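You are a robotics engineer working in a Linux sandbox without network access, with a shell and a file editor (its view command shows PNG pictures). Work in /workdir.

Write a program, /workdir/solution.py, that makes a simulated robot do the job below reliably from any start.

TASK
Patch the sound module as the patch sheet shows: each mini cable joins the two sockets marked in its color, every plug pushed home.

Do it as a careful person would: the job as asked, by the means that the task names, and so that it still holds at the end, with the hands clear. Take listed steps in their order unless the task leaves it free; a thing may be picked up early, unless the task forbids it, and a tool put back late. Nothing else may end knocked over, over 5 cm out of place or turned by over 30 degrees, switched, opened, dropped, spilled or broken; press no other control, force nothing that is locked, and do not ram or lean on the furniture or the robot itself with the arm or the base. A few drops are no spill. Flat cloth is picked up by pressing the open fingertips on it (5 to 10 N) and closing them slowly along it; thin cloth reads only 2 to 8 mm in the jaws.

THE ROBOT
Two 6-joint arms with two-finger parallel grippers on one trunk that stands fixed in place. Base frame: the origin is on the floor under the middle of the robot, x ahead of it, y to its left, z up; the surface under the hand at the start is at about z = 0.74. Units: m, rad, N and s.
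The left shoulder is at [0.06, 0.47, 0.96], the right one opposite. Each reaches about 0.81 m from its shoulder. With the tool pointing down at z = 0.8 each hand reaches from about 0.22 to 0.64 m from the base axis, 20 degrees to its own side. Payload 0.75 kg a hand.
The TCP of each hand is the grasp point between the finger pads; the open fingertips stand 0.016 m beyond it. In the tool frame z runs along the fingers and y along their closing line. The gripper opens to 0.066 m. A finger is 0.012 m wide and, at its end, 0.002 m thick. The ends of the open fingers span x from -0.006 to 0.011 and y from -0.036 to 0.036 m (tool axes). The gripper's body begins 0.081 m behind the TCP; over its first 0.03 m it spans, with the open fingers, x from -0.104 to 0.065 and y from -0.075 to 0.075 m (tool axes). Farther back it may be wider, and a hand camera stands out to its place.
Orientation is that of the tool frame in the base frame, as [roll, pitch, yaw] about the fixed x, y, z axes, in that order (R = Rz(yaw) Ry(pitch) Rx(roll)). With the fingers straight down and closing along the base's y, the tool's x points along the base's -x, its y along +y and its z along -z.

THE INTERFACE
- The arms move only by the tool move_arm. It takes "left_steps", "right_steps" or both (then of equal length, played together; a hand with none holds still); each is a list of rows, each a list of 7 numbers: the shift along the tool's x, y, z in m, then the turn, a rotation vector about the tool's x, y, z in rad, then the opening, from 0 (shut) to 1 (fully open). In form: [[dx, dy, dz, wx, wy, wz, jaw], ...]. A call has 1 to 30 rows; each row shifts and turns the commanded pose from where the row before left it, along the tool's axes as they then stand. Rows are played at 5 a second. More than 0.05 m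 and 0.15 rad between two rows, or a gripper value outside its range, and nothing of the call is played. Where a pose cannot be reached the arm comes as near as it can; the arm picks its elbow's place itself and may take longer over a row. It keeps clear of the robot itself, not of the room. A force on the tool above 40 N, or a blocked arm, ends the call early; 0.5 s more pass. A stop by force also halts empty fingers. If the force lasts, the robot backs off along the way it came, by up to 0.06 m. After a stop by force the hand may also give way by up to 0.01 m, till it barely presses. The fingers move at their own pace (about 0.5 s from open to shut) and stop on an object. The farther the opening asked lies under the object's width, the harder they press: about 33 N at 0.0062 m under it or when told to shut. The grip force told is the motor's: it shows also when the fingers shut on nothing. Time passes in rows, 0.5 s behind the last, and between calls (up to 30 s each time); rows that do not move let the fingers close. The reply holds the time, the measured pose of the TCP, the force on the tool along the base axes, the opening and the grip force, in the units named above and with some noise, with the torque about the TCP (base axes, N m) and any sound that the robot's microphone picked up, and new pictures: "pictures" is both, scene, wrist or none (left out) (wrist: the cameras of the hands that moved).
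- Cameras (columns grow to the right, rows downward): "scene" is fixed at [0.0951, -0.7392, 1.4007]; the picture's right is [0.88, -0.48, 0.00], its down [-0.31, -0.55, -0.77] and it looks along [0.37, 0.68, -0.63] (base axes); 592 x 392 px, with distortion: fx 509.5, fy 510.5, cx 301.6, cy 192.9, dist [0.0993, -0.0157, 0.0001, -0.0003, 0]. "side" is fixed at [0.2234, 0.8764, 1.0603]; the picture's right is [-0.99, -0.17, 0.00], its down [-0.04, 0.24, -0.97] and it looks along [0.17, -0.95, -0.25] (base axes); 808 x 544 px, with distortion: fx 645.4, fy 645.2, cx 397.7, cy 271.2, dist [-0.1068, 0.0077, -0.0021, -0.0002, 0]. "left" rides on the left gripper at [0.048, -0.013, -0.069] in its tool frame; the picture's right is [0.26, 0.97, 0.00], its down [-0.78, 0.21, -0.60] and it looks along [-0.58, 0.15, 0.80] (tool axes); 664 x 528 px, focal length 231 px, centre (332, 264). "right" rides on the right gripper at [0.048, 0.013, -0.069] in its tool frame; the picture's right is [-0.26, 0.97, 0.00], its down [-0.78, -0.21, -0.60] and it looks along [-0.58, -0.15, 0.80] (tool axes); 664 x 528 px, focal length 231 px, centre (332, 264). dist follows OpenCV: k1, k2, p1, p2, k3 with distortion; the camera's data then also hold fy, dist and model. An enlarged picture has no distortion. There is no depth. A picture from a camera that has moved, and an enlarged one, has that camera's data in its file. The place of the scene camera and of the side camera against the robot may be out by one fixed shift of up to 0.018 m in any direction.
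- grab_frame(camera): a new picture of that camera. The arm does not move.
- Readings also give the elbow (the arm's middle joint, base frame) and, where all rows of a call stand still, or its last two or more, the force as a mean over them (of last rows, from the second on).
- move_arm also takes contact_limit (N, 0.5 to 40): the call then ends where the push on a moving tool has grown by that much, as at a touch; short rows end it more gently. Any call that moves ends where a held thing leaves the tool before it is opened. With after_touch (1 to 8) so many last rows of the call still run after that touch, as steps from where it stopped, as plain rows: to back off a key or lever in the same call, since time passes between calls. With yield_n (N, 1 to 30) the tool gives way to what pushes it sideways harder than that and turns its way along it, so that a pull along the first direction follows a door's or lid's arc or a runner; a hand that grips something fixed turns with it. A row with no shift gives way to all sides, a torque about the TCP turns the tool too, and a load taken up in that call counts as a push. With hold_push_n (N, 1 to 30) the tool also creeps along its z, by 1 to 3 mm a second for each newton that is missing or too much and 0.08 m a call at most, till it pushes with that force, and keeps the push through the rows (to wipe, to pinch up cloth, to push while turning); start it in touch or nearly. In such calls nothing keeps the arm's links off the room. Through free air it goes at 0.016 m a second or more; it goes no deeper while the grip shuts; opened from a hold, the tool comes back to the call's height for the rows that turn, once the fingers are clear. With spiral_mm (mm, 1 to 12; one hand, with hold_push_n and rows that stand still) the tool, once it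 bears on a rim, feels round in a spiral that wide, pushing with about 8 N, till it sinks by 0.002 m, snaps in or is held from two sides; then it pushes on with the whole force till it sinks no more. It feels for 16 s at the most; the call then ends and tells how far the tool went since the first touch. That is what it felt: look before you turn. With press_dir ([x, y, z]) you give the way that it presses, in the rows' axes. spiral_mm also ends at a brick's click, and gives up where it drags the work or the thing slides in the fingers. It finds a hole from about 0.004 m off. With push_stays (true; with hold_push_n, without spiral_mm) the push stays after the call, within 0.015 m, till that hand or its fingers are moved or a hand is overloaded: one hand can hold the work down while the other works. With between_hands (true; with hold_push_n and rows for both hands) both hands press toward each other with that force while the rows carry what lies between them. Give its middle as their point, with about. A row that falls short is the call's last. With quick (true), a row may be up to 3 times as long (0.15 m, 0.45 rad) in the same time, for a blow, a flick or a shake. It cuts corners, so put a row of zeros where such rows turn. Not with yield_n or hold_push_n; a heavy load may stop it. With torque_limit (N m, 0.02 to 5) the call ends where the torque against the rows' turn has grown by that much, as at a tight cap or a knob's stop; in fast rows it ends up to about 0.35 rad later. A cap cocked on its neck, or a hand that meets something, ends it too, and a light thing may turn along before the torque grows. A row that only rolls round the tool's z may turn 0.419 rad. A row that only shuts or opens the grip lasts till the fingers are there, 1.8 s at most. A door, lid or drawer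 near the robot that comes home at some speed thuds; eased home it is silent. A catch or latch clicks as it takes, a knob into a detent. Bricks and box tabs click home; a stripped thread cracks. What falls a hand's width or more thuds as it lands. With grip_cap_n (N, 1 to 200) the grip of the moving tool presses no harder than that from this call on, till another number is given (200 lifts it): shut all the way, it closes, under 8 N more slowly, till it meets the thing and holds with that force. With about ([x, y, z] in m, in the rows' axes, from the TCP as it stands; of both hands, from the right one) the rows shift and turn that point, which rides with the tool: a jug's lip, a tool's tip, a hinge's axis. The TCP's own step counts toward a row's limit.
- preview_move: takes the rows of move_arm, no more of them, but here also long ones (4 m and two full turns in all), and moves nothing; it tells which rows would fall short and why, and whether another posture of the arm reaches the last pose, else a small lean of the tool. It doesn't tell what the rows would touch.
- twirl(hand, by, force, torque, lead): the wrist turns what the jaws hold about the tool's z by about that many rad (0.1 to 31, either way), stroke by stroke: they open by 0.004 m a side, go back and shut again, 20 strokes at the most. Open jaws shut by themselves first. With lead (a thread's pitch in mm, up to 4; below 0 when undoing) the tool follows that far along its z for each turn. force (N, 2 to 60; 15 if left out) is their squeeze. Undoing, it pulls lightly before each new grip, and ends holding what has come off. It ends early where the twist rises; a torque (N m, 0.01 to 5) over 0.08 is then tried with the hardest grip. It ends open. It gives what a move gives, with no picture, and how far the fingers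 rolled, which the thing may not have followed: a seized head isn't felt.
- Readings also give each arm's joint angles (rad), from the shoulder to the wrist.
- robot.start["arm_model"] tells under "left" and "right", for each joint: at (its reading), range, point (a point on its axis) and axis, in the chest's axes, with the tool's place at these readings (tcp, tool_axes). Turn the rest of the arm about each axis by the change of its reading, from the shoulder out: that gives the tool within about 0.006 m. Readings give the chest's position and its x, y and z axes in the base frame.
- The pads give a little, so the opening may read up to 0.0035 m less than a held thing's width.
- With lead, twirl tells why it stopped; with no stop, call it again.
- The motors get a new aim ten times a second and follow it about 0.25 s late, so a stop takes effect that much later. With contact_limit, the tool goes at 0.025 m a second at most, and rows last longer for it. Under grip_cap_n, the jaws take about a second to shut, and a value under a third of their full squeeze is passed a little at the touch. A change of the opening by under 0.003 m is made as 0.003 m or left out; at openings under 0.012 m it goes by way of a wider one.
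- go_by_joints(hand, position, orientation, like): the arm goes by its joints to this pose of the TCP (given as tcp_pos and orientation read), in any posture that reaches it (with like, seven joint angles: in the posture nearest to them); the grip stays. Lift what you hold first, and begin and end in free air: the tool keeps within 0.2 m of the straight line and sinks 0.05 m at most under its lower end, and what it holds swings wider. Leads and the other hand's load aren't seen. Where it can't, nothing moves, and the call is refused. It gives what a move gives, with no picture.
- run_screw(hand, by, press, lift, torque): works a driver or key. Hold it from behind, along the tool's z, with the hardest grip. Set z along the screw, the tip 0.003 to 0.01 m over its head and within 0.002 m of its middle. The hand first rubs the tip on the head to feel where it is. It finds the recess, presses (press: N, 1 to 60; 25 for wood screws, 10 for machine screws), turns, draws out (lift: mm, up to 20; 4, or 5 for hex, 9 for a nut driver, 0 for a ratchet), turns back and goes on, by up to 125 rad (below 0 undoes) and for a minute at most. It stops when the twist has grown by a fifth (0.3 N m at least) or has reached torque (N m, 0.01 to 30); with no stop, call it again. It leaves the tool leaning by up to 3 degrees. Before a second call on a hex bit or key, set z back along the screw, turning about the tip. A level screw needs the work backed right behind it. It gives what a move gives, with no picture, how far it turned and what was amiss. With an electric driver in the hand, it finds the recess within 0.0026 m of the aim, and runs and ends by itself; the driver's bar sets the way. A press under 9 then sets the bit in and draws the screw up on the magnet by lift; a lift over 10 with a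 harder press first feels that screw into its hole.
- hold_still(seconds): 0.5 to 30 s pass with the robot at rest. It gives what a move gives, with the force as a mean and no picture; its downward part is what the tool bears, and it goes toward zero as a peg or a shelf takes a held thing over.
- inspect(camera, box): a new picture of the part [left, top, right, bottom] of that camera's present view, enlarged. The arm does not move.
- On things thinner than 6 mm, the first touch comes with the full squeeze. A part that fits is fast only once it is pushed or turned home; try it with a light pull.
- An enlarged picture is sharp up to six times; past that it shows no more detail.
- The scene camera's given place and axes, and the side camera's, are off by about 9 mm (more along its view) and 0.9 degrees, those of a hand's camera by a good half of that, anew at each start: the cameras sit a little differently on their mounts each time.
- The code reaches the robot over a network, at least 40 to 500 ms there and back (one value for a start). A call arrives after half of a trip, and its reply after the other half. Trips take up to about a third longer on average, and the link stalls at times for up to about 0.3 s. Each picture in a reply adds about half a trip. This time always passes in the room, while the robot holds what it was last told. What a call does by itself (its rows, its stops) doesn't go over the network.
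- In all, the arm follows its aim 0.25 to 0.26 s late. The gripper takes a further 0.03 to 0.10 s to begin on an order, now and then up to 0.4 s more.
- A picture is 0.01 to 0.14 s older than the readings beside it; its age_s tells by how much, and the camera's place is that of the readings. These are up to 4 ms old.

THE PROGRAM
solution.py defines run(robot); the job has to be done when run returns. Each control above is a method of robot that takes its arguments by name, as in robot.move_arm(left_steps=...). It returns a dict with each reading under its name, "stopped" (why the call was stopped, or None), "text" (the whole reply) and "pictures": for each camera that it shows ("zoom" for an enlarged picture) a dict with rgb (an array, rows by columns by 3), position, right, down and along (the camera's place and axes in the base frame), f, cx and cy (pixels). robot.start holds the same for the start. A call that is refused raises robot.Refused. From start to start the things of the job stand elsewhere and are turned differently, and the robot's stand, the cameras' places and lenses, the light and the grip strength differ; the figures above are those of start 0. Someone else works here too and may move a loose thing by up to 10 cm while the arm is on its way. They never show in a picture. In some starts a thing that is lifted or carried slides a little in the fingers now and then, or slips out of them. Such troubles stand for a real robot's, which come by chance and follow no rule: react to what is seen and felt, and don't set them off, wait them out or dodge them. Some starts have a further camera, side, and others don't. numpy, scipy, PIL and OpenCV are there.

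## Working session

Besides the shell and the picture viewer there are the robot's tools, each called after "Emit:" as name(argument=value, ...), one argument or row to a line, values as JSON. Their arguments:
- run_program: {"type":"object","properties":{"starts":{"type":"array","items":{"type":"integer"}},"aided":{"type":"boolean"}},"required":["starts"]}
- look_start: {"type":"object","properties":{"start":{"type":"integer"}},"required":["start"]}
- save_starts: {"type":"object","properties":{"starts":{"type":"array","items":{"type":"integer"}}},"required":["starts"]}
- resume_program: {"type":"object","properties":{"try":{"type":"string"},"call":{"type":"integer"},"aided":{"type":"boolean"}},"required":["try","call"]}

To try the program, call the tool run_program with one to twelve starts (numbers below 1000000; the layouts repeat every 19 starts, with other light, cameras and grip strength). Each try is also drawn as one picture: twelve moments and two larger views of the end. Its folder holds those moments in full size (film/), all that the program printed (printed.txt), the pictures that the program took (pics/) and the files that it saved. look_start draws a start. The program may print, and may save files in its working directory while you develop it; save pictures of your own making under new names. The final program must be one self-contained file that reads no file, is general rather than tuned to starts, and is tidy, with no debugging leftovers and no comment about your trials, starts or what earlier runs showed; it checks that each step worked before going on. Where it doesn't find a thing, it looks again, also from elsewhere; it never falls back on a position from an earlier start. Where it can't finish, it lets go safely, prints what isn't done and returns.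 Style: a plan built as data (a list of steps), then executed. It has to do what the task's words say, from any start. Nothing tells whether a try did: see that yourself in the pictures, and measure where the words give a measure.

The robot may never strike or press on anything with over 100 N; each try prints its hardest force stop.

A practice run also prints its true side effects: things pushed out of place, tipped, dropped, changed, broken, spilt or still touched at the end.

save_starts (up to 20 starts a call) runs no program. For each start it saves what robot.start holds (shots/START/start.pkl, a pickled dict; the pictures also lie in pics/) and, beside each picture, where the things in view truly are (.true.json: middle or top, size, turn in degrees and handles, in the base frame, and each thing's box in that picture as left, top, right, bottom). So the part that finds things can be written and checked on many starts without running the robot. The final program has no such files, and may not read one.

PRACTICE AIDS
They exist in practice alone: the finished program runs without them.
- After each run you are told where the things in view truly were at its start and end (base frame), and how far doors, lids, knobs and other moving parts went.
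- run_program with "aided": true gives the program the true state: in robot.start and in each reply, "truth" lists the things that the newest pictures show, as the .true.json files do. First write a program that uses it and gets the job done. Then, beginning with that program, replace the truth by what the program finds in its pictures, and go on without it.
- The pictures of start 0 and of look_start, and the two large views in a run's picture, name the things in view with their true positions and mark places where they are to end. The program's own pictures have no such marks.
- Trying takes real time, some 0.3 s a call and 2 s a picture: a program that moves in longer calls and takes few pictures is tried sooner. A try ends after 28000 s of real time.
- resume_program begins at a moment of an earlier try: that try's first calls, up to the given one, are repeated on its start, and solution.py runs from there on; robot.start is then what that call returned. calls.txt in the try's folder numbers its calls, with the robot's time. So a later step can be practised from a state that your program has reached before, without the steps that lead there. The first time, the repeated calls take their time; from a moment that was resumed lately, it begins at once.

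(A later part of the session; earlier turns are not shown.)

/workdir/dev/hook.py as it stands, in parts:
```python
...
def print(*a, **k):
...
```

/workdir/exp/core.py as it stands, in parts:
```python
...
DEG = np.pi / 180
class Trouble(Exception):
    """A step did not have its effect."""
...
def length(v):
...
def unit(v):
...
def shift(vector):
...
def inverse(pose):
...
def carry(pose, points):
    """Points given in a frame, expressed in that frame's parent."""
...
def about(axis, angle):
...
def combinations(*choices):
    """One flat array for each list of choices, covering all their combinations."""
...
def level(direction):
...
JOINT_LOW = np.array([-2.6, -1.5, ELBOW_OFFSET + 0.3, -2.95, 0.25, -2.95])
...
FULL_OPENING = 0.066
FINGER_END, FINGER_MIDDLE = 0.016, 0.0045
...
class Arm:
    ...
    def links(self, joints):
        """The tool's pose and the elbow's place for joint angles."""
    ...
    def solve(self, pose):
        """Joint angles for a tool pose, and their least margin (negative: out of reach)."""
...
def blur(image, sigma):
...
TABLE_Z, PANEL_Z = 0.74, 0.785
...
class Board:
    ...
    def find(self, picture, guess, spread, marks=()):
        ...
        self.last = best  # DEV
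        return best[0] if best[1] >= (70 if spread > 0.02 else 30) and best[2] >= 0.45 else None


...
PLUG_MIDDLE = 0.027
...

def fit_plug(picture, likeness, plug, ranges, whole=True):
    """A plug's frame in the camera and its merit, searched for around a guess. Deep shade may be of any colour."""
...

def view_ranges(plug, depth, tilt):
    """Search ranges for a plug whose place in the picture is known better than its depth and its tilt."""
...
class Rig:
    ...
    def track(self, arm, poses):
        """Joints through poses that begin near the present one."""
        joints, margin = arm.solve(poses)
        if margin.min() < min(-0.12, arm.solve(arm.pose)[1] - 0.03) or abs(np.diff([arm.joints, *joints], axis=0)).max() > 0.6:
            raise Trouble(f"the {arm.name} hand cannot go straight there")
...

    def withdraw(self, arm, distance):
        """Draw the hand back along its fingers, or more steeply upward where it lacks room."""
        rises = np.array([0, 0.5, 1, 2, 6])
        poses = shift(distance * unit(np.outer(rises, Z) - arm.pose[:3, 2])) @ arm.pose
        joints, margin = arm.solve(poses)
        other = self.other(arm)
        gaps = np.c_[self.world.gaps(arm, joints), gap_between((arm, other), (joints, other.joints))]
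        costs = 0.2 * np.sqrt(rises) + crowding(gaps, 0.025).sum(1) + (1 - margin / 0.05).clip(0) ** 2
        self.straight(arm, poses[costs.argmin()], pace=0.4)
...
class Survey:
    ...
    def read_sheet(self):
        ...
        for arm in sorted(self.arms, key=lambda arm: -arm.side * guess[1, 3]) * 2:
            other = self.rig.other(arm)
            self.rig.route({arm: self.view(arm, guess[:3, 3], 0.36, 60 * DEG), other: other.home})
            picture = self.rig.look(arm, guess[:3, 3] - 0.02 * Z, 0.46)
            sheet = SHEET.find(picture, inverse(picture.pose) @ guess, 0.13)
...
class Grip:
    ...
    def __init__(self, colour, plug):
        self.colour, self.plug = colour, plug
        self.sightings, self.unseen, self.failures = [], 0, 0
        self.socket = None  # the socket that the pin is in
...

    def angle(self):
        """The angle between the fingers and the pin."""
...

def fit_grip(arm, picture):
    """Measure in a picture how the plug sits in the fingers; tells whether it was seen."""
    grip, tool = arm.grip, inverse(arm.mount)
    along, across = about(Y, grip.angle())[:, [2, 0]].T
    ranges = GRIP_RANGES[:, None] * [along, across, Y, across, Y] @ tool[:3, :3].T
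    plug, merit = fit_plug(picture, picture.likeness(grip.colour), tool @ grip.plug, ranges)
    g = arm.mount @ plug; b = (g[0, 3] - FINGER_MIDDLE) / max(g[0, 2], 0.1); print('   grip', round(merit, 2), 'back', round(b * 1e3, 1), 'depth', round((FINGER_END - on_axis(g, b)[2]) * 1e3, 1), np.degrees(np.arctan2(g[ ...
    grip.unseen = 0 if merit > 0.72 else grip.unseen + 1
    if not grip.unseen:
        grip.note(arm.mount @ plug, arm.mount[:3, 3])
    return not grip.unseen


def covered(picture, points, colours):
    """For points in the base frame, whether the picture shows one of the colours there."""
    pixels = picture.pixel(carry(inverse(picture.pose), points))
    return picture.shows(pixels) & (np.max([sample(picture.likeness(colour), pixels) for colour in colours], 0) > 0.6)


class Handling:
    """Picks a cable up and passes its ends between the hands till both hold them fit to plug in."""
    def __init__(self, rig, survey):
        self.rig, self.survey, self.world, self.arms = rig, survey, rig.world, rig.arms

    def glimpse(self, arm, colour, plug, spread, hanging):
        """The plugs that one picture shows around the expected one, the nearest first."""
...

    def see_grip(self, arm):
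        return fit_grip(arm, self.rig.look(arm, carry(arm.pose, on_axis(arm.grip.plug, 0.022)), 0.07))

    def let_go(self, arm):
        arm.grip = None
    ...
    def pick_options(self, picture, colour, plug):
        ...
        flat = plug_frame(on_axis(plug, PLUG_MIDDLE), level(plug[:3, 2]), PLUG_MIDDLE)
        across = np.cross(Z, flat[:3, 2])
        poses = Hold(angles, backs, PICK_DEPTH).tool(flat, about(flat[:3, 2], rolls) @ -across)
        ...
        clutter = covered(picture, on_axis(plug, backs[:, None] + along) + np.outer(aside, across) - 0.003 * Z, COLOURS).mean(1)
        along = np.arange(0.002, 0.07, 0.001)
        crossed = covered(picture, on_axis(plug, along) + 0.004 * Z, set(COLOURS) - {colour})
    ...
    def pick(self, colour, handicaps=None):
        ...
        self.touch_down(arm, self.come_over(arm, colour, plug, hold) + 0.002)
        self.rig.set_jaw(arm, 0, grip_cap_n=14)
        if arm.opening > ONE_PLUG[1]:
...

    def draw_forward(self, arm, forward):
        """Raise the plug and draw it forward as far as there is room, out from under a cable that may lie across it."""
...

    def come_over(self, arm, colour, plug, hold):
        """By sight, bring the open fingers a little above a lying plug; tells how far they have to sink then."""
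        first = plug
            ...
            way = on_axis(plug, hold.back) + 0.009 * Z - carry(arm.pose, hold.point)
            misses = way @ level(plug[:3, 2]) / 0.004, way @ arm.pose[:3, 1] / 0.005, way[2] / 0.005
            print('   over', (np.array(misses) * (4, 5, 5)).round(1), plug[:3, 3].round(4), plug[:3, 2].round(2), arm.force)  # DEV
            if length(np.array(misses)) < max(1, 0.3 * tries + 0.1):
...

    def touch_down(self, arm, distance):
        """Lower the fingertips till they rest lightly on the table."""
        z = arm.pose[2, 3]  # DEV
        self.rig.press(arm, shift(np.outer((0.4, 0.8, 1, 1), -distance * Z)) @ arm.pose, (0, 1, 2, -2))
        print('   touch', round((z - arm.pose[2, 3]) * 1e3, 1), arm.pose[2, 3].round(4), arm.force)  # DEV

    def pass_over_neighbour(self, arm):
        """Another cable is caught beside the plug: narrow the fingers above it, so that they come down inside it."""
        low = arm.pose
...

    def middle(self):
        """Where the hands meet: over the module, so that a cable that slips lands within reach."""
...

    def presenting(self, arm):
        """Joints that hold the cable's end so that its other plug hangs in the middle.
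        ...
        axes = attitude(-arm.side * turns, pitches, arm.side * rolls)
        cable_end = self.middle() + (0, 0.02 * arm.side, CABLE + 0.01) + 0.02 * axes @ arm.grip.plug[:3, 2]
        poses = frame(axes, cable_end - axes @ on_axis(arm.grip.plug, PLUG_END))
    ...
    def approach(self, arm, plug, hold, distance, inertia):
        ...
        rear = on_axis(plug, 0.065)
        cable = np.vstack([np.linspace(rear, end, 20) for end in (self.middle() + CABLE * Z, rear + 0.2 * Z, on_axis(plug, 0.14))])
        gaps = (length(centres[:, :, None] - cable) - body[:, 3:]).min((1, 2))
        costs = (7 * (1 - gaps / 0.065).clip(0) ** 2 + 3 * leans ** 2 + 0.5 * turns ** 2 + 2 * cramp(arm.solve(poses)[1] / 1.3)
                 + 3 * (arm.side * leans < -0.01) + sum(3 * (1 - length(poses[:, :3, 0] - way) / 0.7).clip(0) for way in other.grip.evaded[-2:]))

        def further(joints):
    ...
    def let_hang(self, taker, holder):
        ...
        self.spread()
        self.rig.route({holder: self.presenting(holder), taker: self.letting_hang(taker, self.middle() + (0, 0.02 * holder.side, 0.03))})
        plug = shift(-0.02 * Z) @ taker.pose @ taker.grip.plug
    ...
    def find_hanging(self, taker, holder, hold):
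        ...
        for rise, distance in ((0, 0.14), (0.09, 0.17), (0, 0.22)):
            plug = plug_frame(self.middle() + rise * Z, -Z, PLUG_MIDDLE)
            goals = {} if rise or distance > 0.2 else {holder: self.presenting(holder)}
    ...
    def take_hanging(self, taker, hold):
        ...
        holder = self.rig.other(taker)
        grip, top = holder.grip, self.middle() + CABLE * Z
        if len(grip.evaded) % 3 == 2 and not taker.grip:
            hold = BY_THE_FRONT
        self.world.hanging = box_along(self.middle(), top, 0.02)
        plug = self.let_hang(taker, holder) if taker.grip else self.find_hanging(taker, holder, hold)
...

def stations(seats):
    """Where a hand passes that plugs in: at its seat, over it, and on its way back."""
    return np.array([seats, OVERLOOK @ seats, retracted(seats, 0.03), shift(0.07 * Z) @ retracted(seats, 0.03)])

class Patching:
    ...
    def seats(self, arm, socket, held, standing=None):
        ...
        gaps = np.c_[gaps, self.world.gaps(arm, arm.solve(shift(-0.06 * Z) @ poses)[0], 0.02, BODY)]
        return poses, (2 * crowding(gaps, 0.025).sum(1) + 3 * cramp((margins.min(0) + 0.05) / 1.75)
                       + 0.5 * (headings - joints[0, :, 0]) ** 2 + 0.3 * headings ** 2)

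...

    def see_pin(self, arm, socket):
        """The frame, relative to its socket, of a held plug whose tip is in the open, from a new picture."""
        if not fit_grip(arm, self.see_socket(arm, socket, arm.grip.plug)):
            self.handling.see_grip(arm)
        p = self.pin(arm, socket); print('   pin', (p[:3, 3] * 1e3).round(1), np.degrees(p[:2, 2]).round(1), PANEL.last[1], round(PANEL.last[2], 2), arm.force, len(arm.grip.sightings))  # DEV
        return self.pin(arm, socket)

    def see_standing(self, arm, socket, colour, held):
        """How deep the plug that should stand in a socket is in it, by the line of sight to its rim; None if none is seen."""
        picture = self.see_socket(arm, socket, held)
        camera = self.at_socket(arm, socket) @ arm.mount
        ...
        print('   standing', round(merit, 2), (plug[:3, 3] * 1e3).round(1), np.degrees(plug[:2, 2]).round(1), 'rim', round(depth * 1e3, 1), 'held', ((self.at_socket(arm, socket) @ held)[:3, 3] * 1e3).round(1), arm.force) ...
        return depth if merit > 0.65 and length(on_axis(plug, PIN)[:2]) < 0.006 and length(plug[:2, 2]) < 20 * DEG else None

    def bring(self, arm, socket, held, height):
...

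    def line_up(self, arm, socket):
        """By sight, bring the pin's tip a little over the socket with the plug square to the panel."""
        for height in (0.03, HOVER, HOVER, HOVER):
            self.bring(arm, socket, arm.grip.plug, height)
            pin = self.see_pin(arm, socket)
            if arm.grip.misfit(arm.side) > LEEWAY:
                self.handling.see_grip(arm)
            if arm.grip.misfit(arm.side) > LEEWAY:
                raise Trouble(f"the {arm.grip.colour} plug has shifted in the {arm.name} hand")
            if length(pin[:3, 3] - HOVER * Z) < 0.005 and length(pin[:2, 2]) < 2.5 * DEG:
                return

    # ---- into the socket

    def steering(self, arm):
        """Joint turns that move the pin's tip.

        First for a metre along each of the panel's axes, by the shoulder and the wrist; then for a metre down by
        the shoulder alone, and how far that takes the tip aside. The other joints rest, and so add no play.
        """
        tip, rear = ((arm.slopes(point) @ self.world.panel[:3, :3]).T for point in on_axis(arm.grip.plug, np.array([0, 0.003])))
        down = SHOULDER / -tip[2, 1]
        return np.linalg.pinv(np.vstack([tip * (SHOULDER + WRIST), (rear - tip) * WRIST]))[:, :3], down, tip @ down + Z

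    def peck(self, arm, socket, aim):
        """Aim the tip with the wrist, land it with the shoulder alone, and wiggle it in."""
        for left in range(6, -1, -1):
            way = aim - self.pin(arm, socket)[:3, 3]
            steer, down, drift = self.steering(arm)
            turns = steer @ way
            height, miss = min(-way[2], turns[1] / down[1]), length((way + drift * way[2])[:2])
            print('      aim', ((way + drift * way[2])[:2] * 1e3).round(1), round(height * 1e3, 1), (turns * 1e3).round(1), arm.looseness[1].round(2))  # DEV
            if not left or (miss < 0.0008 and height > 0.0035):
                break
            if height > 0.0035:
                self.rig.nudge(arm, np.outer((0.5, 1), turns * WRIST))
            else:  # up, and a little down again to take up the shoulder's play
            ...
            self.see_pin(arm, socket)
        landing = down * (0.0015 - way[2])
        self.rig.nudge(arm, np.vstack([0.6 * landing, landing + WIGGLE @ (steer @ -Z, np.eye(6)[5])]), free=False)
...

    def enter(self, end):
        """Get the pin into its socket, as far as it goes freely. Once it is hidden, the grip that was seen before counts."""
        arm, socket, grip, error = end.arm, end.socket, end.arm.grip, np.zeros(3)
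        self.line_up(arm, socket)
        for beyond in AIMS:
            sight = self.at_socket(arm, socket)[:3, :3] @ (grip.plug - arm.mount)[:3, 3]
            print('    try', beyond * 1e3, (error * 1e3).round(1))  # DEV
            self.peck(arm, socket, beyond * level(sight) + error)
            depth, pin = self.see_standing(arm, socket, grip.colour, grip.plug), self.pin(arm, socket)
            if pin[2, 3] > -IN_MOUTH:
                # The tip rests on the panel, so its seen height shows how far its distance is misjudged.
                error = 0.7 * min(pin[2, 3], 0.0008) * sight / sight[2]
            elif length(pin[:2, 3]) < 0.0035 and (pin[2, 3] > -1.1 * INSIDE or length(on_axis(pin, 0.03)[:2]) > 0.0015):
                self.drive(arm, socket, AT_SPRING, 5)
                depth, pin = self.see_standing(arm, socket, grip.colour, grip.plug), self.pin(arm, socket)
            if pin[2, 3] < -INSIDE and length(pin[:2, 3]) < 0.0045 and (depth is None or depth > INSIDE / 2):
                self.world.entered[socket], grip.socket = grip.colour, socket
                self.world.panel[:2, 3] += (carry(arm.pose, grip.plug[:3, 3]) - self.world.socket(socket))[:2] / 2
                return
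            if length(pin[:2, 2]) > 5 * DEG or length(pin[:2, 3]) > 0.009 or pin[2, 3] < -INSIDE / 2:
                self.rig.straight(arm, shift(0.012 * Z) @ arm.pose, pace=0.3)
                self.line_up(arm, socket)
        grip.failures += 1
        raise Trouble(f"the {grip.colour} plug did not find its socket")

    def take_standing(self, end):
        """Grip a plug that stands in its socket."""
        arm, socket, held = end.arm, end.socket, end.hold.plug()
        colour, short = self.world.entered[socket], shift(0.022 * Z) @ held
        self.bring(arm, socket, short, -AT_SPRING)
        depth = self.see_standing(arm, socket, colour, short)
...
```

```bash
cd /workdir && cat exp/t82.py; echo -----; cat exp/t83.py; echo ------; cat exp/t84.py; echo ------; cat exp/t85.py
```

```text
# dataset of in-hand sequences: (run, arm, [(n, file, kind)], first guess, truth tip in tool frame or None)
from dv import *
out=[]
for s in range(36,48):
    run=f'031_start{s}'; L=log(run); S={n:f for n,e,f in shots(run)}
    for k in (0,1):
        cur=None
        for n in sorted(L)[:-1]:
            if n+1 not in L: continue
            e=L[n]; a=e['arms'][k]; b=L[n+1]['arms'][k]; g,h=a['grip'],b['grip']
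            if not g:
                if cur and cur['pics']: out.append(cur)
                cur=None; continue
            if cur is None: cur=dict(run=run,k=k,pics=[],colour=g['colour'],truth=None,lands=[])
            if e['name']=='move_arm' and a['name']+'_steps' in e['kw'] and len(e['kw'][a['name']+'_steps'])in(10,11) and a['pose'][2,3]<.86 and cur['pics'] and cur['pics'][-1][0]==n-1: cur['lands'].append(n)
            if e['name']=='inspect' and e['kw']['camera']==a['name'] and h and not g['socket']:
                if len(g['sightings'])!=len(h['sightings']) or g['unseen']!=h['unseen'] or not np.allclose(g['plug'],h['plug']):
                    if cur['truth'] is None: cur['pics'].append((n,S[n],g['plug'],h['plug'],{x:a[x] for x in('name','side','pose','mount','opening')}))
                elif h['socket'] and cur['truth'] is None:
                    P=L[n+1]['panel_seen'][a['name']]@shift(PANEL.dot(h['socket'])); T=inverse(P)@a['pose']; eye=(T@a['mount'])[:3,3]; tip=(T@h['plug'])[:3,3]
                    cur['truth']=(T,h['socket'],tip)
        if cur and cur['pics']: out.append(cur)
pickle.dump(out,open('seq.pkl','wb')); print(len(out),sum(len(c['pics']) for c in out),sum(c['truth'] is not None for c in out))
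t=np.array([c['truth'][2] for c in out if c['truth']])*1e3; print(t.mean(0),t.std(0))
-----
from dv import *
from multiprocessing import Pool
def pic(f,a):
    p=load(f); p.hide(carry(inverse(a['mount']),finger_corners(a['opening'],-a['side']))); return p
def work(c):
    rows=[]
    for n,f,g,h,a in c['pics']:
        p=pic(f,a); tool=inverse(a['mount']); th=np.arctan2(g[0,2],g[2,2])
        along,across=about(Y,th)[:,[2,0]].T
        ranges=GRIP_RANGES[:,None]*[along,across,Y,across,Y]@tool[:3,:3].T
        lk=p.likeness(c['colour']); plug,merit=fit_plug(p,lk,tool@g,ranges)
        shade=0.5*np.clip((45-p.level)/20,0,1); soft=blur(np.maximum(lk,shade),0.0005*p.focus/length(plug[:3,3]))
        k=tool@g; kept=plug_merits(p,soft,k[None,:3,3],k[None,:3,2])[0]
        new=a['mount']@plug; eye=a['mount'][:3,3]
        rows.append((n,merit,kept,length(unit(near_rim(new,eye)-eye)-unit(near_rim(g,eye)-eye)),np.degrees(np.arctan2(new[0,2],new[2,2])),np.degrees(th),p.focus,refined.last is not None,new))
    return rows
if __name__=='__main__':
    C=pickle.load(open('seq.pkl','rb'))
    R=Pool(2).map(work,C); pickle.dump(R,open('seqfit.pkl','wb'))
------
from dv import *
C=pickle.load(open('seq.pkl','rb')); R=pickle.load(open('seqfit.pkl','rb'))
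for c,r in zip(C,R):
    if len(r)>=int(sys.argv[1]):
        print(c['run'][-2:],c['colour'],c['k'],r[0][0],' '.join(('| ' if x[0]-2 in c['lands'] or x[0]-1 in c['lands'] or x[0]-3 in c['lands'] else '')+f"{x[4]:.0f}{'*' if x[6]>450 else ''}/{100*(x[1]-x[2]):.0f}/{x[3]*1e3:.0f}" for x in r[:34]))
------
from dv import *
from t83 import pic
C=pickle.load(open('seq.pkl','rb')); R=pickle.load(open('seqfit.pkl','rb')); ims=[]
for arg in sys.argv[1:]:
    s,n0,idx=arg.split(':')
    c,r=next((c,r) for c,r in zip(C,R) if c['run'][-2:]==s and r[0][0]==int(n0))
    for i in map(int,idx.split(',')):
        n,f,g,h,a=c['pics'][i]; p=pic(f,a); im=cv2.imread(f); k=inverse(a['mount'])@r[i][8]
        mid=p.pixel(on_axis(k,.024)); h=.033*p.focus/length(k[:3,3]); sc=620/(2*h)
        M=np.array([[sc,0,-sc*mid[0]+155],[0,sc,-sc*mid[1]+310]]); im=cv2.warpAffine(im,M,(310,620),flags=cv2.INTER_CUBIC)
        im=(255*(im/255)**.7).astype(np.uint8)
        dots(im,outline_pixels(p,k[:3,3],k[:3,2])[0]*sc+M[:,2],(0,0,255),1.5); text(im,f"{s} {n} {r[i][4]:.0f} {r[i][7]}"); ims.append(im)
mont(ims,6,310)
```

```bash
cd /workdir/exp && cat > t92.py <<'EOF'
from dv import *
C=pickle.load(open('seq.pkl','rb')); R=pickle.load(open('seqfit.pkl','rb'))
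for c,r in zip(C,R):
    best=0
    for i,x in enumerate(r):
        m,g=x[1],x[1]-x[2]
        if i and (g>.22 and m>.72): print(c['run'][-2:],c['colour'],c['k'],x[0],'i',i,'/',len(r),'m %.2f best %.2f gain %.2f ang %.0f was %.0f next'%(m,best,g,x[4],x[5]),[(round(y[4]),round(float(y[1]),2)) for y in r[i+1:i+4]],'landed' if any(l<x[0] for l in c['lands']) else '', '<<<' if m<best-.2 else '')
        best=max(best,m)
EOF
python3 t92.py | tail -80
```

```text
37 yellow 0 189 i 1 / 8 m 0.94 best 0.94 gain 0.22 ang 55 was 62 next [(57, 0.93), (58, 0.97), (55, 0.95)]  
37 blue 0 518 i 2 / 36 m 1.16 best 1.17 gain 0.26 ang 44 was 50 next [(47, 1.19), (58, 1.2), (57, 1.18)]  
38 blue 0 487 i 24 / 44 m 1.02 best 1.27 gain 0.24 ang 60 was 73 next [(61, 1.08), (60, 0.92), (57, 1.0)] landed <<<
39 yellow 0 126 i 1 / 6 m 1.03 best 0.99 gain 0.25 ang 57 was 64 next [(60, 1.13), (61, 1.0), (60, 0.95)]  
39 purple 0 208 i 1 / 3 m 1.18 best 1.12 gain 0.30 ang 66 was 71 next [(66, 1.17)]  
39 blue 0 326 i 1 / 6 m 1.25 best 1.08 gain 0.37 ang 52 was 51 next [(52, 1.16), (52, 1.09), (52, 1.13)]  
39 orange 0 619 i 2 / 6 m 1.23 best 1.21 gain 0.44 ang 50 was 51 next [(50, 1.14), (50, 1.18), (49, 1.25)]  
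39 red 1 442 i 8 / 37 m 0.82 best 1.15 gain 0.32 ang 37 was 49 next [(57, 0.87), (60, 0.84), (57, 1.18)]  <<<
39 red 1 480 i 23 / 37 m 1.15 best 1.18 gain 0.48 ang 52 was 55 next [(51, 1.13), (51, 1.1), (47, 1.13)] landed 
41 yellow 0 133 i 1 / 5 m 0.96 best 0.84 gain 0.39 ang 59 was 58 next [(64, 0.96), (61, 0.99), (62, 0.99)]  
41 red 0 253 i 2 / 8 m 1.30 best 1.23 gain 0.61 ang 52 was 51 next [(55, 1.19), (55, 1.2), (53, 1.2)]  
41 purple 0 351 i 3 / 6 m 0.89 best 1.01 gain 0.24 ang 65 was 69 next [(64, 0.89), (67, 1.06)]  
41 blue 1 690 i 3 / 4 m 1.23 best 1.23 gain 0.26 ang 49 was 48 next []  
42 green 0 47 i 3 / 11 m 1.21 best 0.88 gain 0.50 ang 63 was 66 next [(67, 1.18), (64, 1.14), (63, 1.16)]  
42 yellow 0 142 i 3 / 6 m 0.98 best 0.99 gain 0.27 ang 62 was 59 next [(63, 0.99), (60, 0.98)]  
42 red 1 227 i 3 / 4 m 1.11 best 0.94 gain 0.46 ang 66 was 60 next []  
42 purple 1 376 i 7 / 11 m 0.98 best 1.23 gain 0.23 ang 64 was 62 next [(67, 1.01), (64, 0.98), (64, 0.98)] landed <<<
42 blue 1 464 i 5 / 8 m 1.19 best 1.11 gain 0.23 ang 62 was 56 next [(62, 1.1), (63, 1.17)]  
43 orange 0 656 i 1 / 24 m 0.88 best 0.64 gain 0.40 ang 34 was 48 next [(36, 0.9), (47, 0.79), (53, 0.71)]  
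44 purple 0 296 i 2 / 5 m 1.10 best 1.10 gain 0.39 ang 60 was 57 next [(60, 1.03), (59, 1.03)]  
44 orange 0 480 i 2 / 6 m 1.19 best 1.25 gain 0.24 ang 52 was 49 next [(51, 1.07), (51, 1.14), (52, 1.14)]  
44 orange 1 454 i 2 / 6 m 1.10 best 1.05 gain 0.27 ang 60 was 58 next [(59, 1.03), (59, 1.0), (59, 1.01)]  
45 blue 0 640 i 3 / 24 m 1.01 best 1.09 gain 0.50 ang 59 was 57 next [(60, 1.17), (60, 1.06), (60, 1.09)]  
45 green 1 76 i 3 / 33 m 1.35 best 1.36 gain 0.26 ang 53 was 53 next [(55, 1.28), (53, 1.18), (52, 1.15)]  
45 red 1 281 i 1 / 3 m 1.16 best 1.10 gain 0.33 ang 71 was 79 next [(68, 1.14)]  
46 green 0 47 i 2 / 7 m 1.02 best 1.02 gain 0.30 ang 60 was 60 next [(64, 1.05), (64, 1.08), (67, 1.04)]  
46 purple 0 223 i 1 / 5 m 1.10 best 1.07 gain 0.45 ang 65 was 60 next [(73, 1.06), (72, 1.1), (70, 1.12)]  
46 purple 0 228 i 2 / 5 m 1.06 best 1.10 gain 0.23 ang 73 was 65 next [(72, 1.1), (70, 1.12)]  
46 blue 0 357 i 2 / 5 m 1.07 best 1.23 gain 0.26 ang 50 was 48 next [(51, 0.97), (51, 1.0)]  
46 red 0 446 i 2 / 5 m 1.08 best 1.26 gain 0.28 ang 51 was 54 next [(53, 1.09), (53, 1.07)]  
46 green 1 48 i 1 / 7 m 1.27 best 1.16 gain 0.34 ang 52 was 52 next [(53, 1.18), (51, 1.16), (51, 1.1)]  
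46 yellow 1 136 i 1 / 5 m 1.18 best 1.21 gain 0.28 ang 47 was 49 next [(50, 1.13), (48, 1.16), (47, 1.14)]  
```

```bash
cd /workdir/exp && cat > e4.py <<'EOF'
from ed import *
# ---- 2 panel
sub('d_board', """        return best[0] if best[1] >= (70 if spread > 0.02 else 30) and best[2] >= 0.45 else None
""", """        as_guessed = length(carry(best[0], self.dots) - carry(guess, self.dots)).max() < 0.006
        return best[0] if best[1] >= (70 if spread > 0.02 else 30) and best[2] >= (0.25 if as_guessed else 0.45) else None
""")
# ---- 1 in-hand
between('e_plug', 'def fit_plug(', 'def view_ranges', '''def softened(picture, likeness, plug):
    """A colour's likeness, blurred to suit a plug's distance. Deep shade may be of any colour."""
    shade = 0.5 * np.clip((45 - picture.level) / 20, 0, 1)
    return blur(np.maximum(likeness, shade), 0.0005 * picture.focus / length(plug[:3, 3]))


def fit_plug(picture, likeness, plug, ranges, whole=True):
    """A plug's frame in the camera and its merit, searched for around a guess."""
    plug, merit = search_plug(picture, softened(picture, likeness, plug), plug, ranges)
    fit_plug.rough = plug  # DEV
    return refined(picture, plug, whole), merit


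''')
between('i_hold', "        self.sightings, self.unseen, self.failures", "    def angle(self)", '''        self.unseen = self.failures = 0
        self.socket = None  # the socket that the pin is in
        self.evaded = []  # for each try that the cable's other plug has evaded, the way that the hand leant
        self.forget_sightings()

    def forget_sightings(self):
        self.bearings, self.ranges = collections.deque(maxlen=3), collections.deque(maxlen=9)
        self.merit = 0.0  # that of the clearest sighting
        self.landed = False  # once the tip has touched the panel, touch tells its range better than sight

    def note(self, plug, merit, eye):
        """Take in one more sighting of the plug's ends. A picture tells their bearings well, but their ranges badly."""
        ends = on_axis(plug, np.array([0, BARREL_END])) - eye
        self.bearings.append(unit(ends))
        if not (self.landed and len(self.ranges) > 2):
            self.ranges.append(length(ends))
        tip, rear = eye + unit(np.median(self.bearings, 0)) * np.median(self.ranges, 0)[:, None]
        self.plug, self.merit = plug_frame(tip, unit(tip - rear)), max(self.merit, merit)

''')
between('i_hold', "def fit_grip(", "def covered(", '''def fit_grip(arm, picture):
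    """Measure in a picture how the plug sits in the fingers; tells whether it was seen."""
    grip, tool = arm.grip, inverse(arm.mount)
    along, across = about(Y, grip.angle())[:, [2, 0]].T
    ranges = GRIP_RANGES[:, None] * [along, across, Y, across, Y] @ tool[:3, :3].T
    likeness, before = picture.likeness(grip.colour), tool @ grip.plug
    plug, merit = fit_plug(picture, likeness, before, ranges)
    gain = merit - plug_merits(picture, softened(picture, likeness, before), before[:3, 3], before[:3, 2])
    g = arm.mount @ plug; b = (g[0, 3] - FINGER_MIDDLE) / max(g[0, 2], 0.1); print('   grip', round(merit, 2), 'gain', round(gain, 2), 'back', round(b * 1e3, 1), 'depth', round((FINGER_END - on_axis(g, b)[2]) * 1e3, 1), np.degrees(np.arctan2(g[:2, 2], g[2, 2])).round(1))  # DEV
    if merit < 0.72:
        return False
    if gain > 0.25 + 0.5 * max(0, grip.merit - merit):  # it has moved
        grip.forget_sightings()
    if merit > grip.merit - 0.2:  # else it is partly hidden
        grip.note(arm.mount @ plug, merit, arm.mount[:3, 3])
    grip.unseen = 0
    return True


''')
between('i_hold', "    def see_grip(self, arm):", "    def let_go", '''    def look_at_grip(self, arm):
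        return self.rig.look(arm, carry(arm.pose, on_axis(arm.grip.plug, 0.022)), 0.07)

    def see_grip(self, arm):
        """Measure the grip in a close picture; tells whether the plug was seen, and counts the times that it was not."""
        arm.grip.unseen += 1
        return fit_grip(arm, self.look_at_grip(arm))

''')
# ---- 3 parting
sub('i_hold', '''class Handling:''', '''def flanks(picture, plug, backs):
    """How much of the table is covered by cables to the left and to the right of a lying plug, so far back from its tip."""
    along, aside = combinations(np.linspace(-0.008, 0.008, 13), np.arange(0.0075, 0.017, 0.001))
    places, aside = on_axis(plug, np.add.outer(backs, along)) - 0.003 * Z, np.outer(aside, unit(np.cross(Z, plug[:3, 2])))
    return np.array([covered(picture, places + sign * aside, COLOURS).mean(-1) for sign in (1, -1)])


class Handling:''')
sub('i_hold', '''        self.rig, self.survey, self.world, self.arms = rig, survey, rig.world, rig.arms
''', '''        self.rig, self.survey, self.world, self.arms = rig, survey, rig.world, rig.arms
        self.partings = collections.Counter()  # for each colour, how often its plugs were parted from their neighbours
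''')
between('i_hold', "        across = np.cross(Z, flat[:3, 2])", "        along = np.arange(0.002, 0.07", '''        poses = Hold(angles, backs, PICK_DEPTH).tool(flat, about(flat[:3, 2], rolls) @ np.cross(flat[:3, 2], Z))
        clutter = flanks(picture, plug, backs).mean(0)
''')
between('i_hold', "        other = self.rig.other(arm)\n        arm.jaw = NARROW / FULL_OPENING\n", "        self.rig.set_jaw(arm, 0, grip_cap_n=14)", '''        left, right = flanks(picture, plug, np.array([hold.back]))[:, 0]
        may_part = self.partings[colour] < 3
        print('   flanks', round(left, 2), round(right, 2))  # DEV
        if (may_part and max(left, right) > 0.75) or (not self.go_down(arm, colour, plug, hold, pose, NARROW) and may_part):
            self.part(arm, colour, plug, 1 if left > right else -1)
            return self.pick(colour, handicaps)
''')
sub('i_hold', '''    def draw_forward(self, arm, forward):''', '''    def go_down(self, arm, colour, plug, hold, pose, opening):
        """Bring the fingers, opened so far, down to the table at a lying plug; tells whether they got there."""
        other = self.rig.other(arm)
        arm.jaw = opening / FULL_OPENING
        self.rig.route({arm: arm.solve(shift(0.05 * Z) @ pose)[0], other: other.home})
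        return self.touch_down(arm, self.come_over(arm, colour, plug, hold, 0.005 if opening else 0.0022) + 0.002)

    def part(self, arm, colour, plug, side):
        """Put the shut fingers down between a plug's cable and what lies close beside it (1: to its left), and open them."""
        self.partings[colour] += 1
        if arm.pose[2, 3] < PANEL_Z:
            self.rig.straight(arm, shift(0.04 * Z) @ arm.pose)
        angles = np.arange(75, 126, 10) * DEG
        behind = Hold(angles, PLUG_END + 0.008, PICK_DEPTH)
        behind.point += 0.0045 * side * Y
        poses = behind.tool(plug, unit(np.cross(plug[:3, 2], Z)))
        joints = self.rig.cheapest(arm, poses, abs(angles - 90 * DEG) + cramp(arm.solve(shift(0.06 * Z) @ poses)[1]), "the plugs")
        self.go_down(arm, colour, plug, behind, arm.links(joints)[0], 0)
        self.rig.set_jaw(arm, np.clip(2 * self.world.gaps(arm, arm.joints, 0.02)[1:].min(), NARROW, 0.05))
        self.rig.straight(arm, shift(0.05 * Z) @ arm.pose, pace=0.4)

    def draw_forward(self, arm, forward):''')
sub('i_hold', '''    def come_over(self, arm, colour, plug, hold):
        """By sight, bring the open fingers a little above a lying plug; tells how far they have to sink then."""''', '''    def come_over(self, arm, colour, plug, hold, aside):
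        """By sight, bring the fingers a little above a lying plug, at most so far aside; tells how far they have to sink then."""''')
sub('i_hold', "way @ arm.pose[:3, 1] / 0.005, way[2] / 0.005", "way @ arm.pose[:3, 1] / aside, way[2] / 0.005")
sub('i_hold', "(np.array(misses) * (4, 5, 5)).round(1)", "(np.array(misses) * (4, aside * 1e3, 5)).round(1)")
between('i_hold', "    def touch_down(", "    def pass_over_neighbour", '''    def touch_down(self, arm, distance):
        """Lower the fingertips till they rest lightly on the table; tells whether they got there."""
        goal = arm.pose[2, 3] - distance
        self.rig.press(arm, shift(np.outer((0.4, 0.8, 1, 1), -distance * Z)) @ arm.pose, (0, 1, 2, -2))
        print('   touch', round(distance * 1e3, 1), 'short', round((arm.pose[2, 3] - goal) * 1e3, 1), arm.pose[2, 3].round(4), arm.force)  # DEV
        return arm.pose[2, 3] - goal < 0.0095

''')
# ---- 5 hanging
between('i_hold', "    def middle(self):", "    def presenting", '''    def middle(self, taker=None):
        """Where the hands meet: over the module, so that a cable that slips lands within reach; a little toward the taker."""
        return np.array([np.clip(self.world.panel[0, 3] - 0.07, 0.31, 0.41), 0.02 * taker.side if taker else 0, HANGING_Z])

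''')
sub('i_hold', "cable_end = self.middle() + (0, 0.02 * arm.side, CABLE + 0.01) + 0.02", "cable_end = self.middle(self.rig.other(arm)) + (CABLE + 0.01) * Z + 0.02")
sub('i_hold', "for end in (self.middle() + CABLE * Z,", "for end in (self.middle(arm) + CABLE * Z,")
sub('i_hold', """        costs = (7 * (1 - gaps / 0.065).clip(0) ** 2 + 3 * leans ** 2 + 0.5 * turns ** 2 + 2 * cramp(arm.solve(poses)[1] / 1.3)
                 + 3 * (arm.side * leans < -0.01) + sum(3 * (1 - length(poses[:, :3, 0] - way) / 0.7).clip(0) for way in other.grip.evaded[-2:]))
""", """        postures, margin = arm.solve(poses)
        costs = (7 * (1 - gaps / 0.065).clip(0) ** 2 + 3 * leans ** 2 + 3 * (arm.side * leans < -0.01) + 0.5 * turns ** 2
                 + 2 * cramp(margin / 1.3) + 3 * cramp((postures[:, 2] - JOINT_LOW[2]) / 2.8)
                 + sum(3 * (1 - length(poses[:, :3, 0] - way) / 0.7).clip(0) for way in other.grip.evaded[-2:]))
""")
sub('i_hold', "self.letting_hang(taker, self.middle() + (0, 0.02 * holder.side, 0.03))", "self.letting_hang(taker, self.middle(taker) + 0.03 * Z)")
sub('i_hold', "plug = plug_frame(self.middle() + rise * Z, -Z, PLUG_MIDDLE)", "plug = plug_frame(self.middle(taker) + rise * Z, -Z, PLUG_MIDDLE)")
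sub('i_hold', "grip, top = holder.grip, self.middle() + CABLE * Z", "grip, top = holder.grip, self.middle(taker) + CABLE * Z")
sub('i_hold', "box_along(self.middle(), top, 0.02)", "box_along(self.middle(taker), top, 0.02)")
between('g_rig', "    def withdraw(", "        joints, margin = arm.solve(poses)\n        other", '''    def withdraw(self, arm, distance):
        """Draw the hand back along its fingers; where it lacks room, more upward or toward its shoulder."""
        rises, inward = combinations(np.array([0, 0.5, 1, 2, 6]), np.array([0, 1, 3]))
        ways = np.outer(rises, Z) + np.outer(inward, unit(arm.shoulder - arm.pose[:3, 3])) - arm.pose[:3, 2]
        poses = shift(distance * unit(ways)) @ arm.pose
''')
sub('g_rig', "costs = 0.2 * np.sqrt(rises) + crowding(gaps, 0.025).sum(1)", "costs = 0.2 * np.sqrt(rises) + 0.8 * np.sqrt(inward) + crowding(gaps, 0.025).sum(1)")
EOF
python3 e4.py && cd .. && grep -h -A1 "drive 3[047] False" runs/031_*/out.txt | grep standing | cut -c1-110; grep -h -c "drive 3[047] True" runs/031_*/out.txt | tr '\n' ' '
```

```text
   standing 0.93 [  1.1  -0.4 -10.3] [ 2.8 -2.3] rim 10.4 held [  1.1   0.9 -11.3] [-0.2  0.3  4.4]
   standing 0.87 [ -0.5  -1.  -11.8] [ 0. -1.] rim 12.0 held [ -1.6  -0.1 -15.2] [-1.3 -2.9  6.7]
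   standing 0.83 [ -1.2  -1.1 -11.9] [-1.8 -0.3] rim 12.1 held [ -2.   -0.7 -18.8] [-0.6 -1.3  4.2]
   standing 0.77 [ -1.4  -0.4 -12.9] [-4.3 -2.2] rim 12.6 held [  5.3   1.4 -16.4] [ 1.9  0.3 -0.8]
   standing 1.11 [ 0.3  0.6 -9.8] [-2.1  0.6] rim 9.4 held [  1.6   0.3 -13. ] [-4.7 -5.   1.6]
   standing 0.95 [  0.    0.  -12.6] [-0.9  0.2] rim 12.5 held [ -0.4   0.9 -12.7] [1.7 5.8 9.1]
   standing 0.85 [  0.2   0.3 -11.3] [0.2 1.8] rim 11.3 held [  1.   -0.2 -11.8] [-7.5  3.   8.2]
   standing 0.76 [ -0.6   0.6 -11.4] [-0.9  2.9] rim 11.4 held [ -0.5  -0.7 -15.2] [-4.8  6.3  5.5]
   standing 0.72 [  0.6   0.5 -11.6] [2.2 1.8] rim 11.8 held [ -1.4   1.9 -18.6] [-0.5  1.3  0.6]
   standing 0.78 [  0.3   0.6 -11.5] [1.  2.8] rim 11.6 held [  0.7   0.1 -12. ] [1.  1.5 5.4]
   standing 0.63 [-1.1 -2.5 -3.8] [-1.1 -1.7] rim 3.9 held [ -1.6  -1.1 -19.4] [-0.6  0.7  1.2]
11 9 11 10 12 6 12 11 12 10 12 12 
```

```bash
cd /workdir/exp && cat > e5.py <<'EOF'
from ed import *
J='j_socket'
sub(J, '''

def stations(seats):''', '''# Points of the room that a plug's barrel will take up over its socket, and how many of them make a cable that is in the way.
BARREL_ROOM = np.array([(x, y, z) for x in range(-6, 7) for y in range(-6, 7) for z in range(2, 15) if np.hypot(x, y) < 6.2]) / 1000
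IN_THE_WAY = 100


def stations(seats):''')
sub(J, '''        return poses, (2 * crowding(gaps, 0.025).sum(1) + 3 * cramp((margins.min(0) + 0.05) / 1.75)
''', '''        sights = np.linspace((poses @ arm.mount)[:, :2, 3], self.world.socket(socket)[:2], 20)
        hidden = sum((1 - length(sights - self.world.socket(other)[:2]).min(0) / 0.018).clip(0) for other in standing)
        return poses, (2 * crowding(gaps, 0.025).sum(1) + 3 * cramp((margins.min(0) + 0.05) / 1.75) + 4 * hidden
''')
between(J, "    def see_pin(", "    def see_standing", '''    def see_pin(self, arm, socket):
        """Measure the socket and the grip anew while the pin's tip is in the open; gives the picture."""
        picture = self.see_socket(arm, socket, arm.grip.plug)
        if not fit_grip(arm, picture):
            fit_grip(arm, self.handling.look_at_grip(arm))
        p = self.pin(arm, socket); print('   pin', (p[:3, 3] * 1e3).round(1), np.degrees(p[:2, 2]).round(1), PANEL.last[1], round(PANEL.last[2], 2), arm.force, len(arm.grip.ranges))  # DEV
        return picture

''')
sub(J, '''    def see_standing(self, arm, socket, colour, held):
        """How deep the plug that should stand in a socket is in it, by the line of sight to its rim; None if none is seen."""
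''', '''    def see_standing(self, arm, socket, colour, held, expected):
        """How deep the plug that should stand in a socket is in it, by the line of sight to its rim.

        It is 0 if the socket shows no plug, and as expected if cables hide the plug's outline.
        """
''')
sub(J, '''        return depth if merit > 0.65 and length(on_axis(plug, PIN)[:2]) < 0.006 and length(plug[:2, 2]) < 20 * DEG else None
''', '''        if merit > 0.65 and length(on_axis(plug, PIN)[:2]) < 0.006 and length(plug[:2, 2]) < 20 * DEG:
            return depth
        barrel = carry(self.panel_seen[arm], PANEL.dot(socket) + BARREL_ROOM / 2 + 0.008 * Z)
        print('   unsure', covered(picture, barrel, COLOURS).mean().round(2), expected)  # DEV
        return expected if covered(picture, barrel, COLOURS).mean() > 0.4 else 0
''')
between(J, "    def line_up(", "    # ---- into the socket", '''    def line_up(self, arm, socket):
        """By sight, bring the pin's tip a little over the socket with the plug square to the panel.

        Gives those points of the barrel's room at which the first two pictures show one and the same other cable.
        """
        colours, crossings = sorted(set(self.world.entered.values()) - {arm.grip.colour}), []
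        for height in (0.03, HOVER, HOVER, HOVER):
            self.bring(arm, socket, arm.grip.plug, height)
            picture, room = self.see_pin(arm, socket), carry(self.panel_seen[arm], PANEL.dot(socket) + BARREL_ROOM)
            crossings.append(np.reshape([covered(picture, room, [colour]) for colour in colours], (-1, len(room))) > 0)
            if arm.grip.misfit(arm.side) > LEEWAY:
                self.handling.see_grip(arm)
            if arm.grip.misfit(arm.side) > LEEWAY:
                raise Trouble(f"the {arm.grip.colour} plug has shifted in the {arm.name} hand")
            pin = self.pin(arm, socket)
            if len(crossings) > 1 and length(pin[:3, 3] - HOVER * Z) < 0.005 and length(pin[:2, 2]) < 2.5 * DEG:
                break
        print('   crossing', (crossings[0] & crossings[1]).any(0).sum())  # DEV
        return BARREL_ROOM[(crossings[0] & crossings[1]).any(0)]

    def clear_mouth(self, arm, socket):
        """Line up over the socket. A loop of another cable that would get pinched under the plug is swept aside with the pin."""
        for sign, height in ((1, 0.004), (-1, 0.0025)):
            crossing = self.line_up(arm, socket)
            if len(crossing) < IN_THE_WAY:
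                return
            middle, across = crossing.mean(0) * (1, 1, 0), np.cross(Z, (self.at_socket(arm, socket) @ arm.mount)[:3, 3])
            way = unit(middle if length(middle) > 0.0015 else sign * across)
            print('   sweep', (crossing.mean(0) * 1e3).round(1), way.round(2))  # DEV
            tips = np.outer((-0.006, -0.006, 0.006, 0.02, 0.02, 0.02), way) + np.outer((HOVER, height, height, height, height, 0.02), Z)
            poses = shift((tips - self.pin(arm, socket)[:3, 3]) @ self.world.panel[:3, :3].T) @ arm.pose
            self.rig.press(arm, np.repeat(poses, 2, 0), np.zeros(2 * len(poses)))
            self.see_pin(arm, socket)
        self.line_up(arm, socket)

''')
sub(J, '''    def peck(self, arm, socket, aim):
        """Aim the tip with the wrist, land it with the shoulder alone, and wiggle it in."""''', '''    def peck(self, arm, socket, aim, further):
        """Aim the tip with the wrist, land it with the shoulder alone, further down than seems needed, and wiggle it in."""''')
sub(J, "landing = down * (0.0015 - way[2])", "landing = down * (further - way[2])")
between(J, "    def enter(self, end):", "    def take_standing", '''    def enter(self, end):
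        """Get the pin into its socket, as far as it goes freely. Once it is hidden, the grip that was seen before counts."""
        arm, socket, grip = end.arm, end.socket, end.arm.grip
        error, further, grip.landed = np.zeros(3), 0.0015, False
        self.clear_mouth(arm, socket)
        for beyond in AIMS:
            sight = self.at_socket(arm, socket)[:3, :3] @ (grip.plug - arm.mount)[:3, 3]
            print('    try', beyond * 1e3, (error * 1e3).round(1), round(further * 1e3, 1))  # DEV
            self.peck(arm, socket, beyond * level(sight) + error, further)
            grip.landed = True
            depth, pin = self.see_standing(arm, socket, grip.colour, grip.plug, INSIDE), self.pin(arm, socket)
            if pin[2, 3] > -IN_MOUTH:
                # The tip rests on the panel, so its seen height shows how far its distance is misjudged; or it fell short.
                error = 0.7 * min(pin[2, 3], IN_MOUTH) * sight / sight[2]
                further = np.clip(further + pin[2, 3] - IN_MOUTH, 0.0015, 0.0075)
            elif length(pin[:2, 3]) < 0.0035 and (pin[2, 3] > -1.1 * INSIDE or length(on_axis(pin, 0.03)[:2]) > 0.0015):
                self.drive(arm, socket, AT_SPRING, 5)
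                depth, pin = self.see_standing(arm, socket, grip.colour, grip.plug, INSIDE), self.pin(arm, socket)
            if pin[2, 3] < -INSIDE and length(pin[:2, 3]) < 0.0045 and not 0 < depth < INSIDE / 2:
                self.world.entered[socket], grip.socket = grip.colour, socket
                self.world.panel[:2, 3] += (carry(arm.pose, grip.plug[:3, 3]) - self.world.socket(socket))[:2] / 2
                return
            if length(pin[:2, 2]) > 5 * DEG or length(pin[:2, 3]) > 0.009 or pin[2, 3] < -INSIDE / 2:
                self.rig.straight(arm, shift(0.012 * Z) @ arm.pose, pace=0.3)
                self.line_up(arm, socket)
        grip.failures += 1
        grip.forget_sightings()
        raise Trouble(f"the {grip.colour} plug did not find its socket")

''')
EOF
python3 e5.py; cd ..; grep -h "standing" runs/031_*/out.txt | awk '$2<0.66' | wc -l; grep -h "standing" runs/031_*/out.txt | wc -l; grep -h "standing" runs/031_*/out.txt | awk '$2<0.7' | cut -c1-100 | head -40
```

```text
14
619
   standing 0.63 [-0.1  0.6 -2.6] [1.4 5.3] rim 2.9 held [ 1.5 -2.   6.9] [-1.4  0.5  2. ]
   standing 0.43 [ 0.  -0.3 -0.6] [-0.9 -1.6] rim 0.4 held [ 3.9 -2.  -0.6] [-2.5 -1.2  5.6]
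   standing 0.67 [-7.6  0.8  0.5] [-13.7  -1.2] rim -0.4 held [ 0.6  2.  -0.7] [-3.2 -2.6  8.8]
   standing 0.53 [-1.7  2.9 -3.3] [-1.1  4.7] rim 3.4 held [1.  0.8 0.5] [-2.3 -3.7  9.6]
   standing 0.68 [ -5.5  -0.7 -14.5] [-6.9 -1.5] rim 15.4 held [ -0.6  -0.5 -17.9] [-2.1  1.9  1.9]
   standing 0.37 [ -4.    2.1 -10.4] [-6.4  8.2] rim 11.5 held [ 4.7 -4.5  6.9] [-0.1  1.3 11.6]
   standing 0.35 [-2.2  2.  -9.5] [-2.8  5.4] rim 10.1 held [-2.  -4.9  6.3] [-2.7  2.2  4.7]
   standing 0.34 [  0.7   2.7 -10.2] [-0.4  8.5] rim 10.0 held [ 1.2 -4.3  5.6] [-6.   6.1  8.9]
   standing 0.69 [ 0.6  2.5 -2.6] [-1.3 -1.8] rim 2.8 held [ 0.3  2.8 -2.6] [-1.7 -2.4  2.9]
   standing 0.63 [-1.1 -2.5 -3.8] [-1.1 -1.7] rim 3.9 held [ -1.6  -1.1 -19.4] [-0.6  0.7  1.2]
   standing 0.52 [ 1.  -0.6  1. ] [1.8 5.9] rim -0.8 held [ 6.2 -1.2 -0.9] [-5.2  4.7  8.7]
   standing 0.5 [-3.3 -0.3 -4.9] [-3.2  5.7] rim 5.9 held [ 1.2 -0.2 -0.8] [-1.3  0.3  6.2]
   standing 0.55 [-0.3 -0.8 -6.1] [-2.1  4.3] rim 6.0 held [-0.   0.1 -1.3] [ 1.5 -2.4 10.2]
  File "solution.py", line 1803, in see_standing
   standing 0.49 [-2.6 -2.1 -4.2] [-4.9 -2.3] rim 4.4 held [-0.1  0.7 -3.5] [1.  0.1 5.4]
   standing 0.56 [-1.4  1.4 -7.7] [-3.1  1.7] rim 7.7 held [-0.3  0.4 -7.8] [0.1 0.8 5.7]
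   standing 0.6 [ -0.3   1.7 -10.3] [-0.6  3.4] rim 10.3 held [ -1.2   0.  -17.1] [ 2.7 -1.8 -1.6]
```

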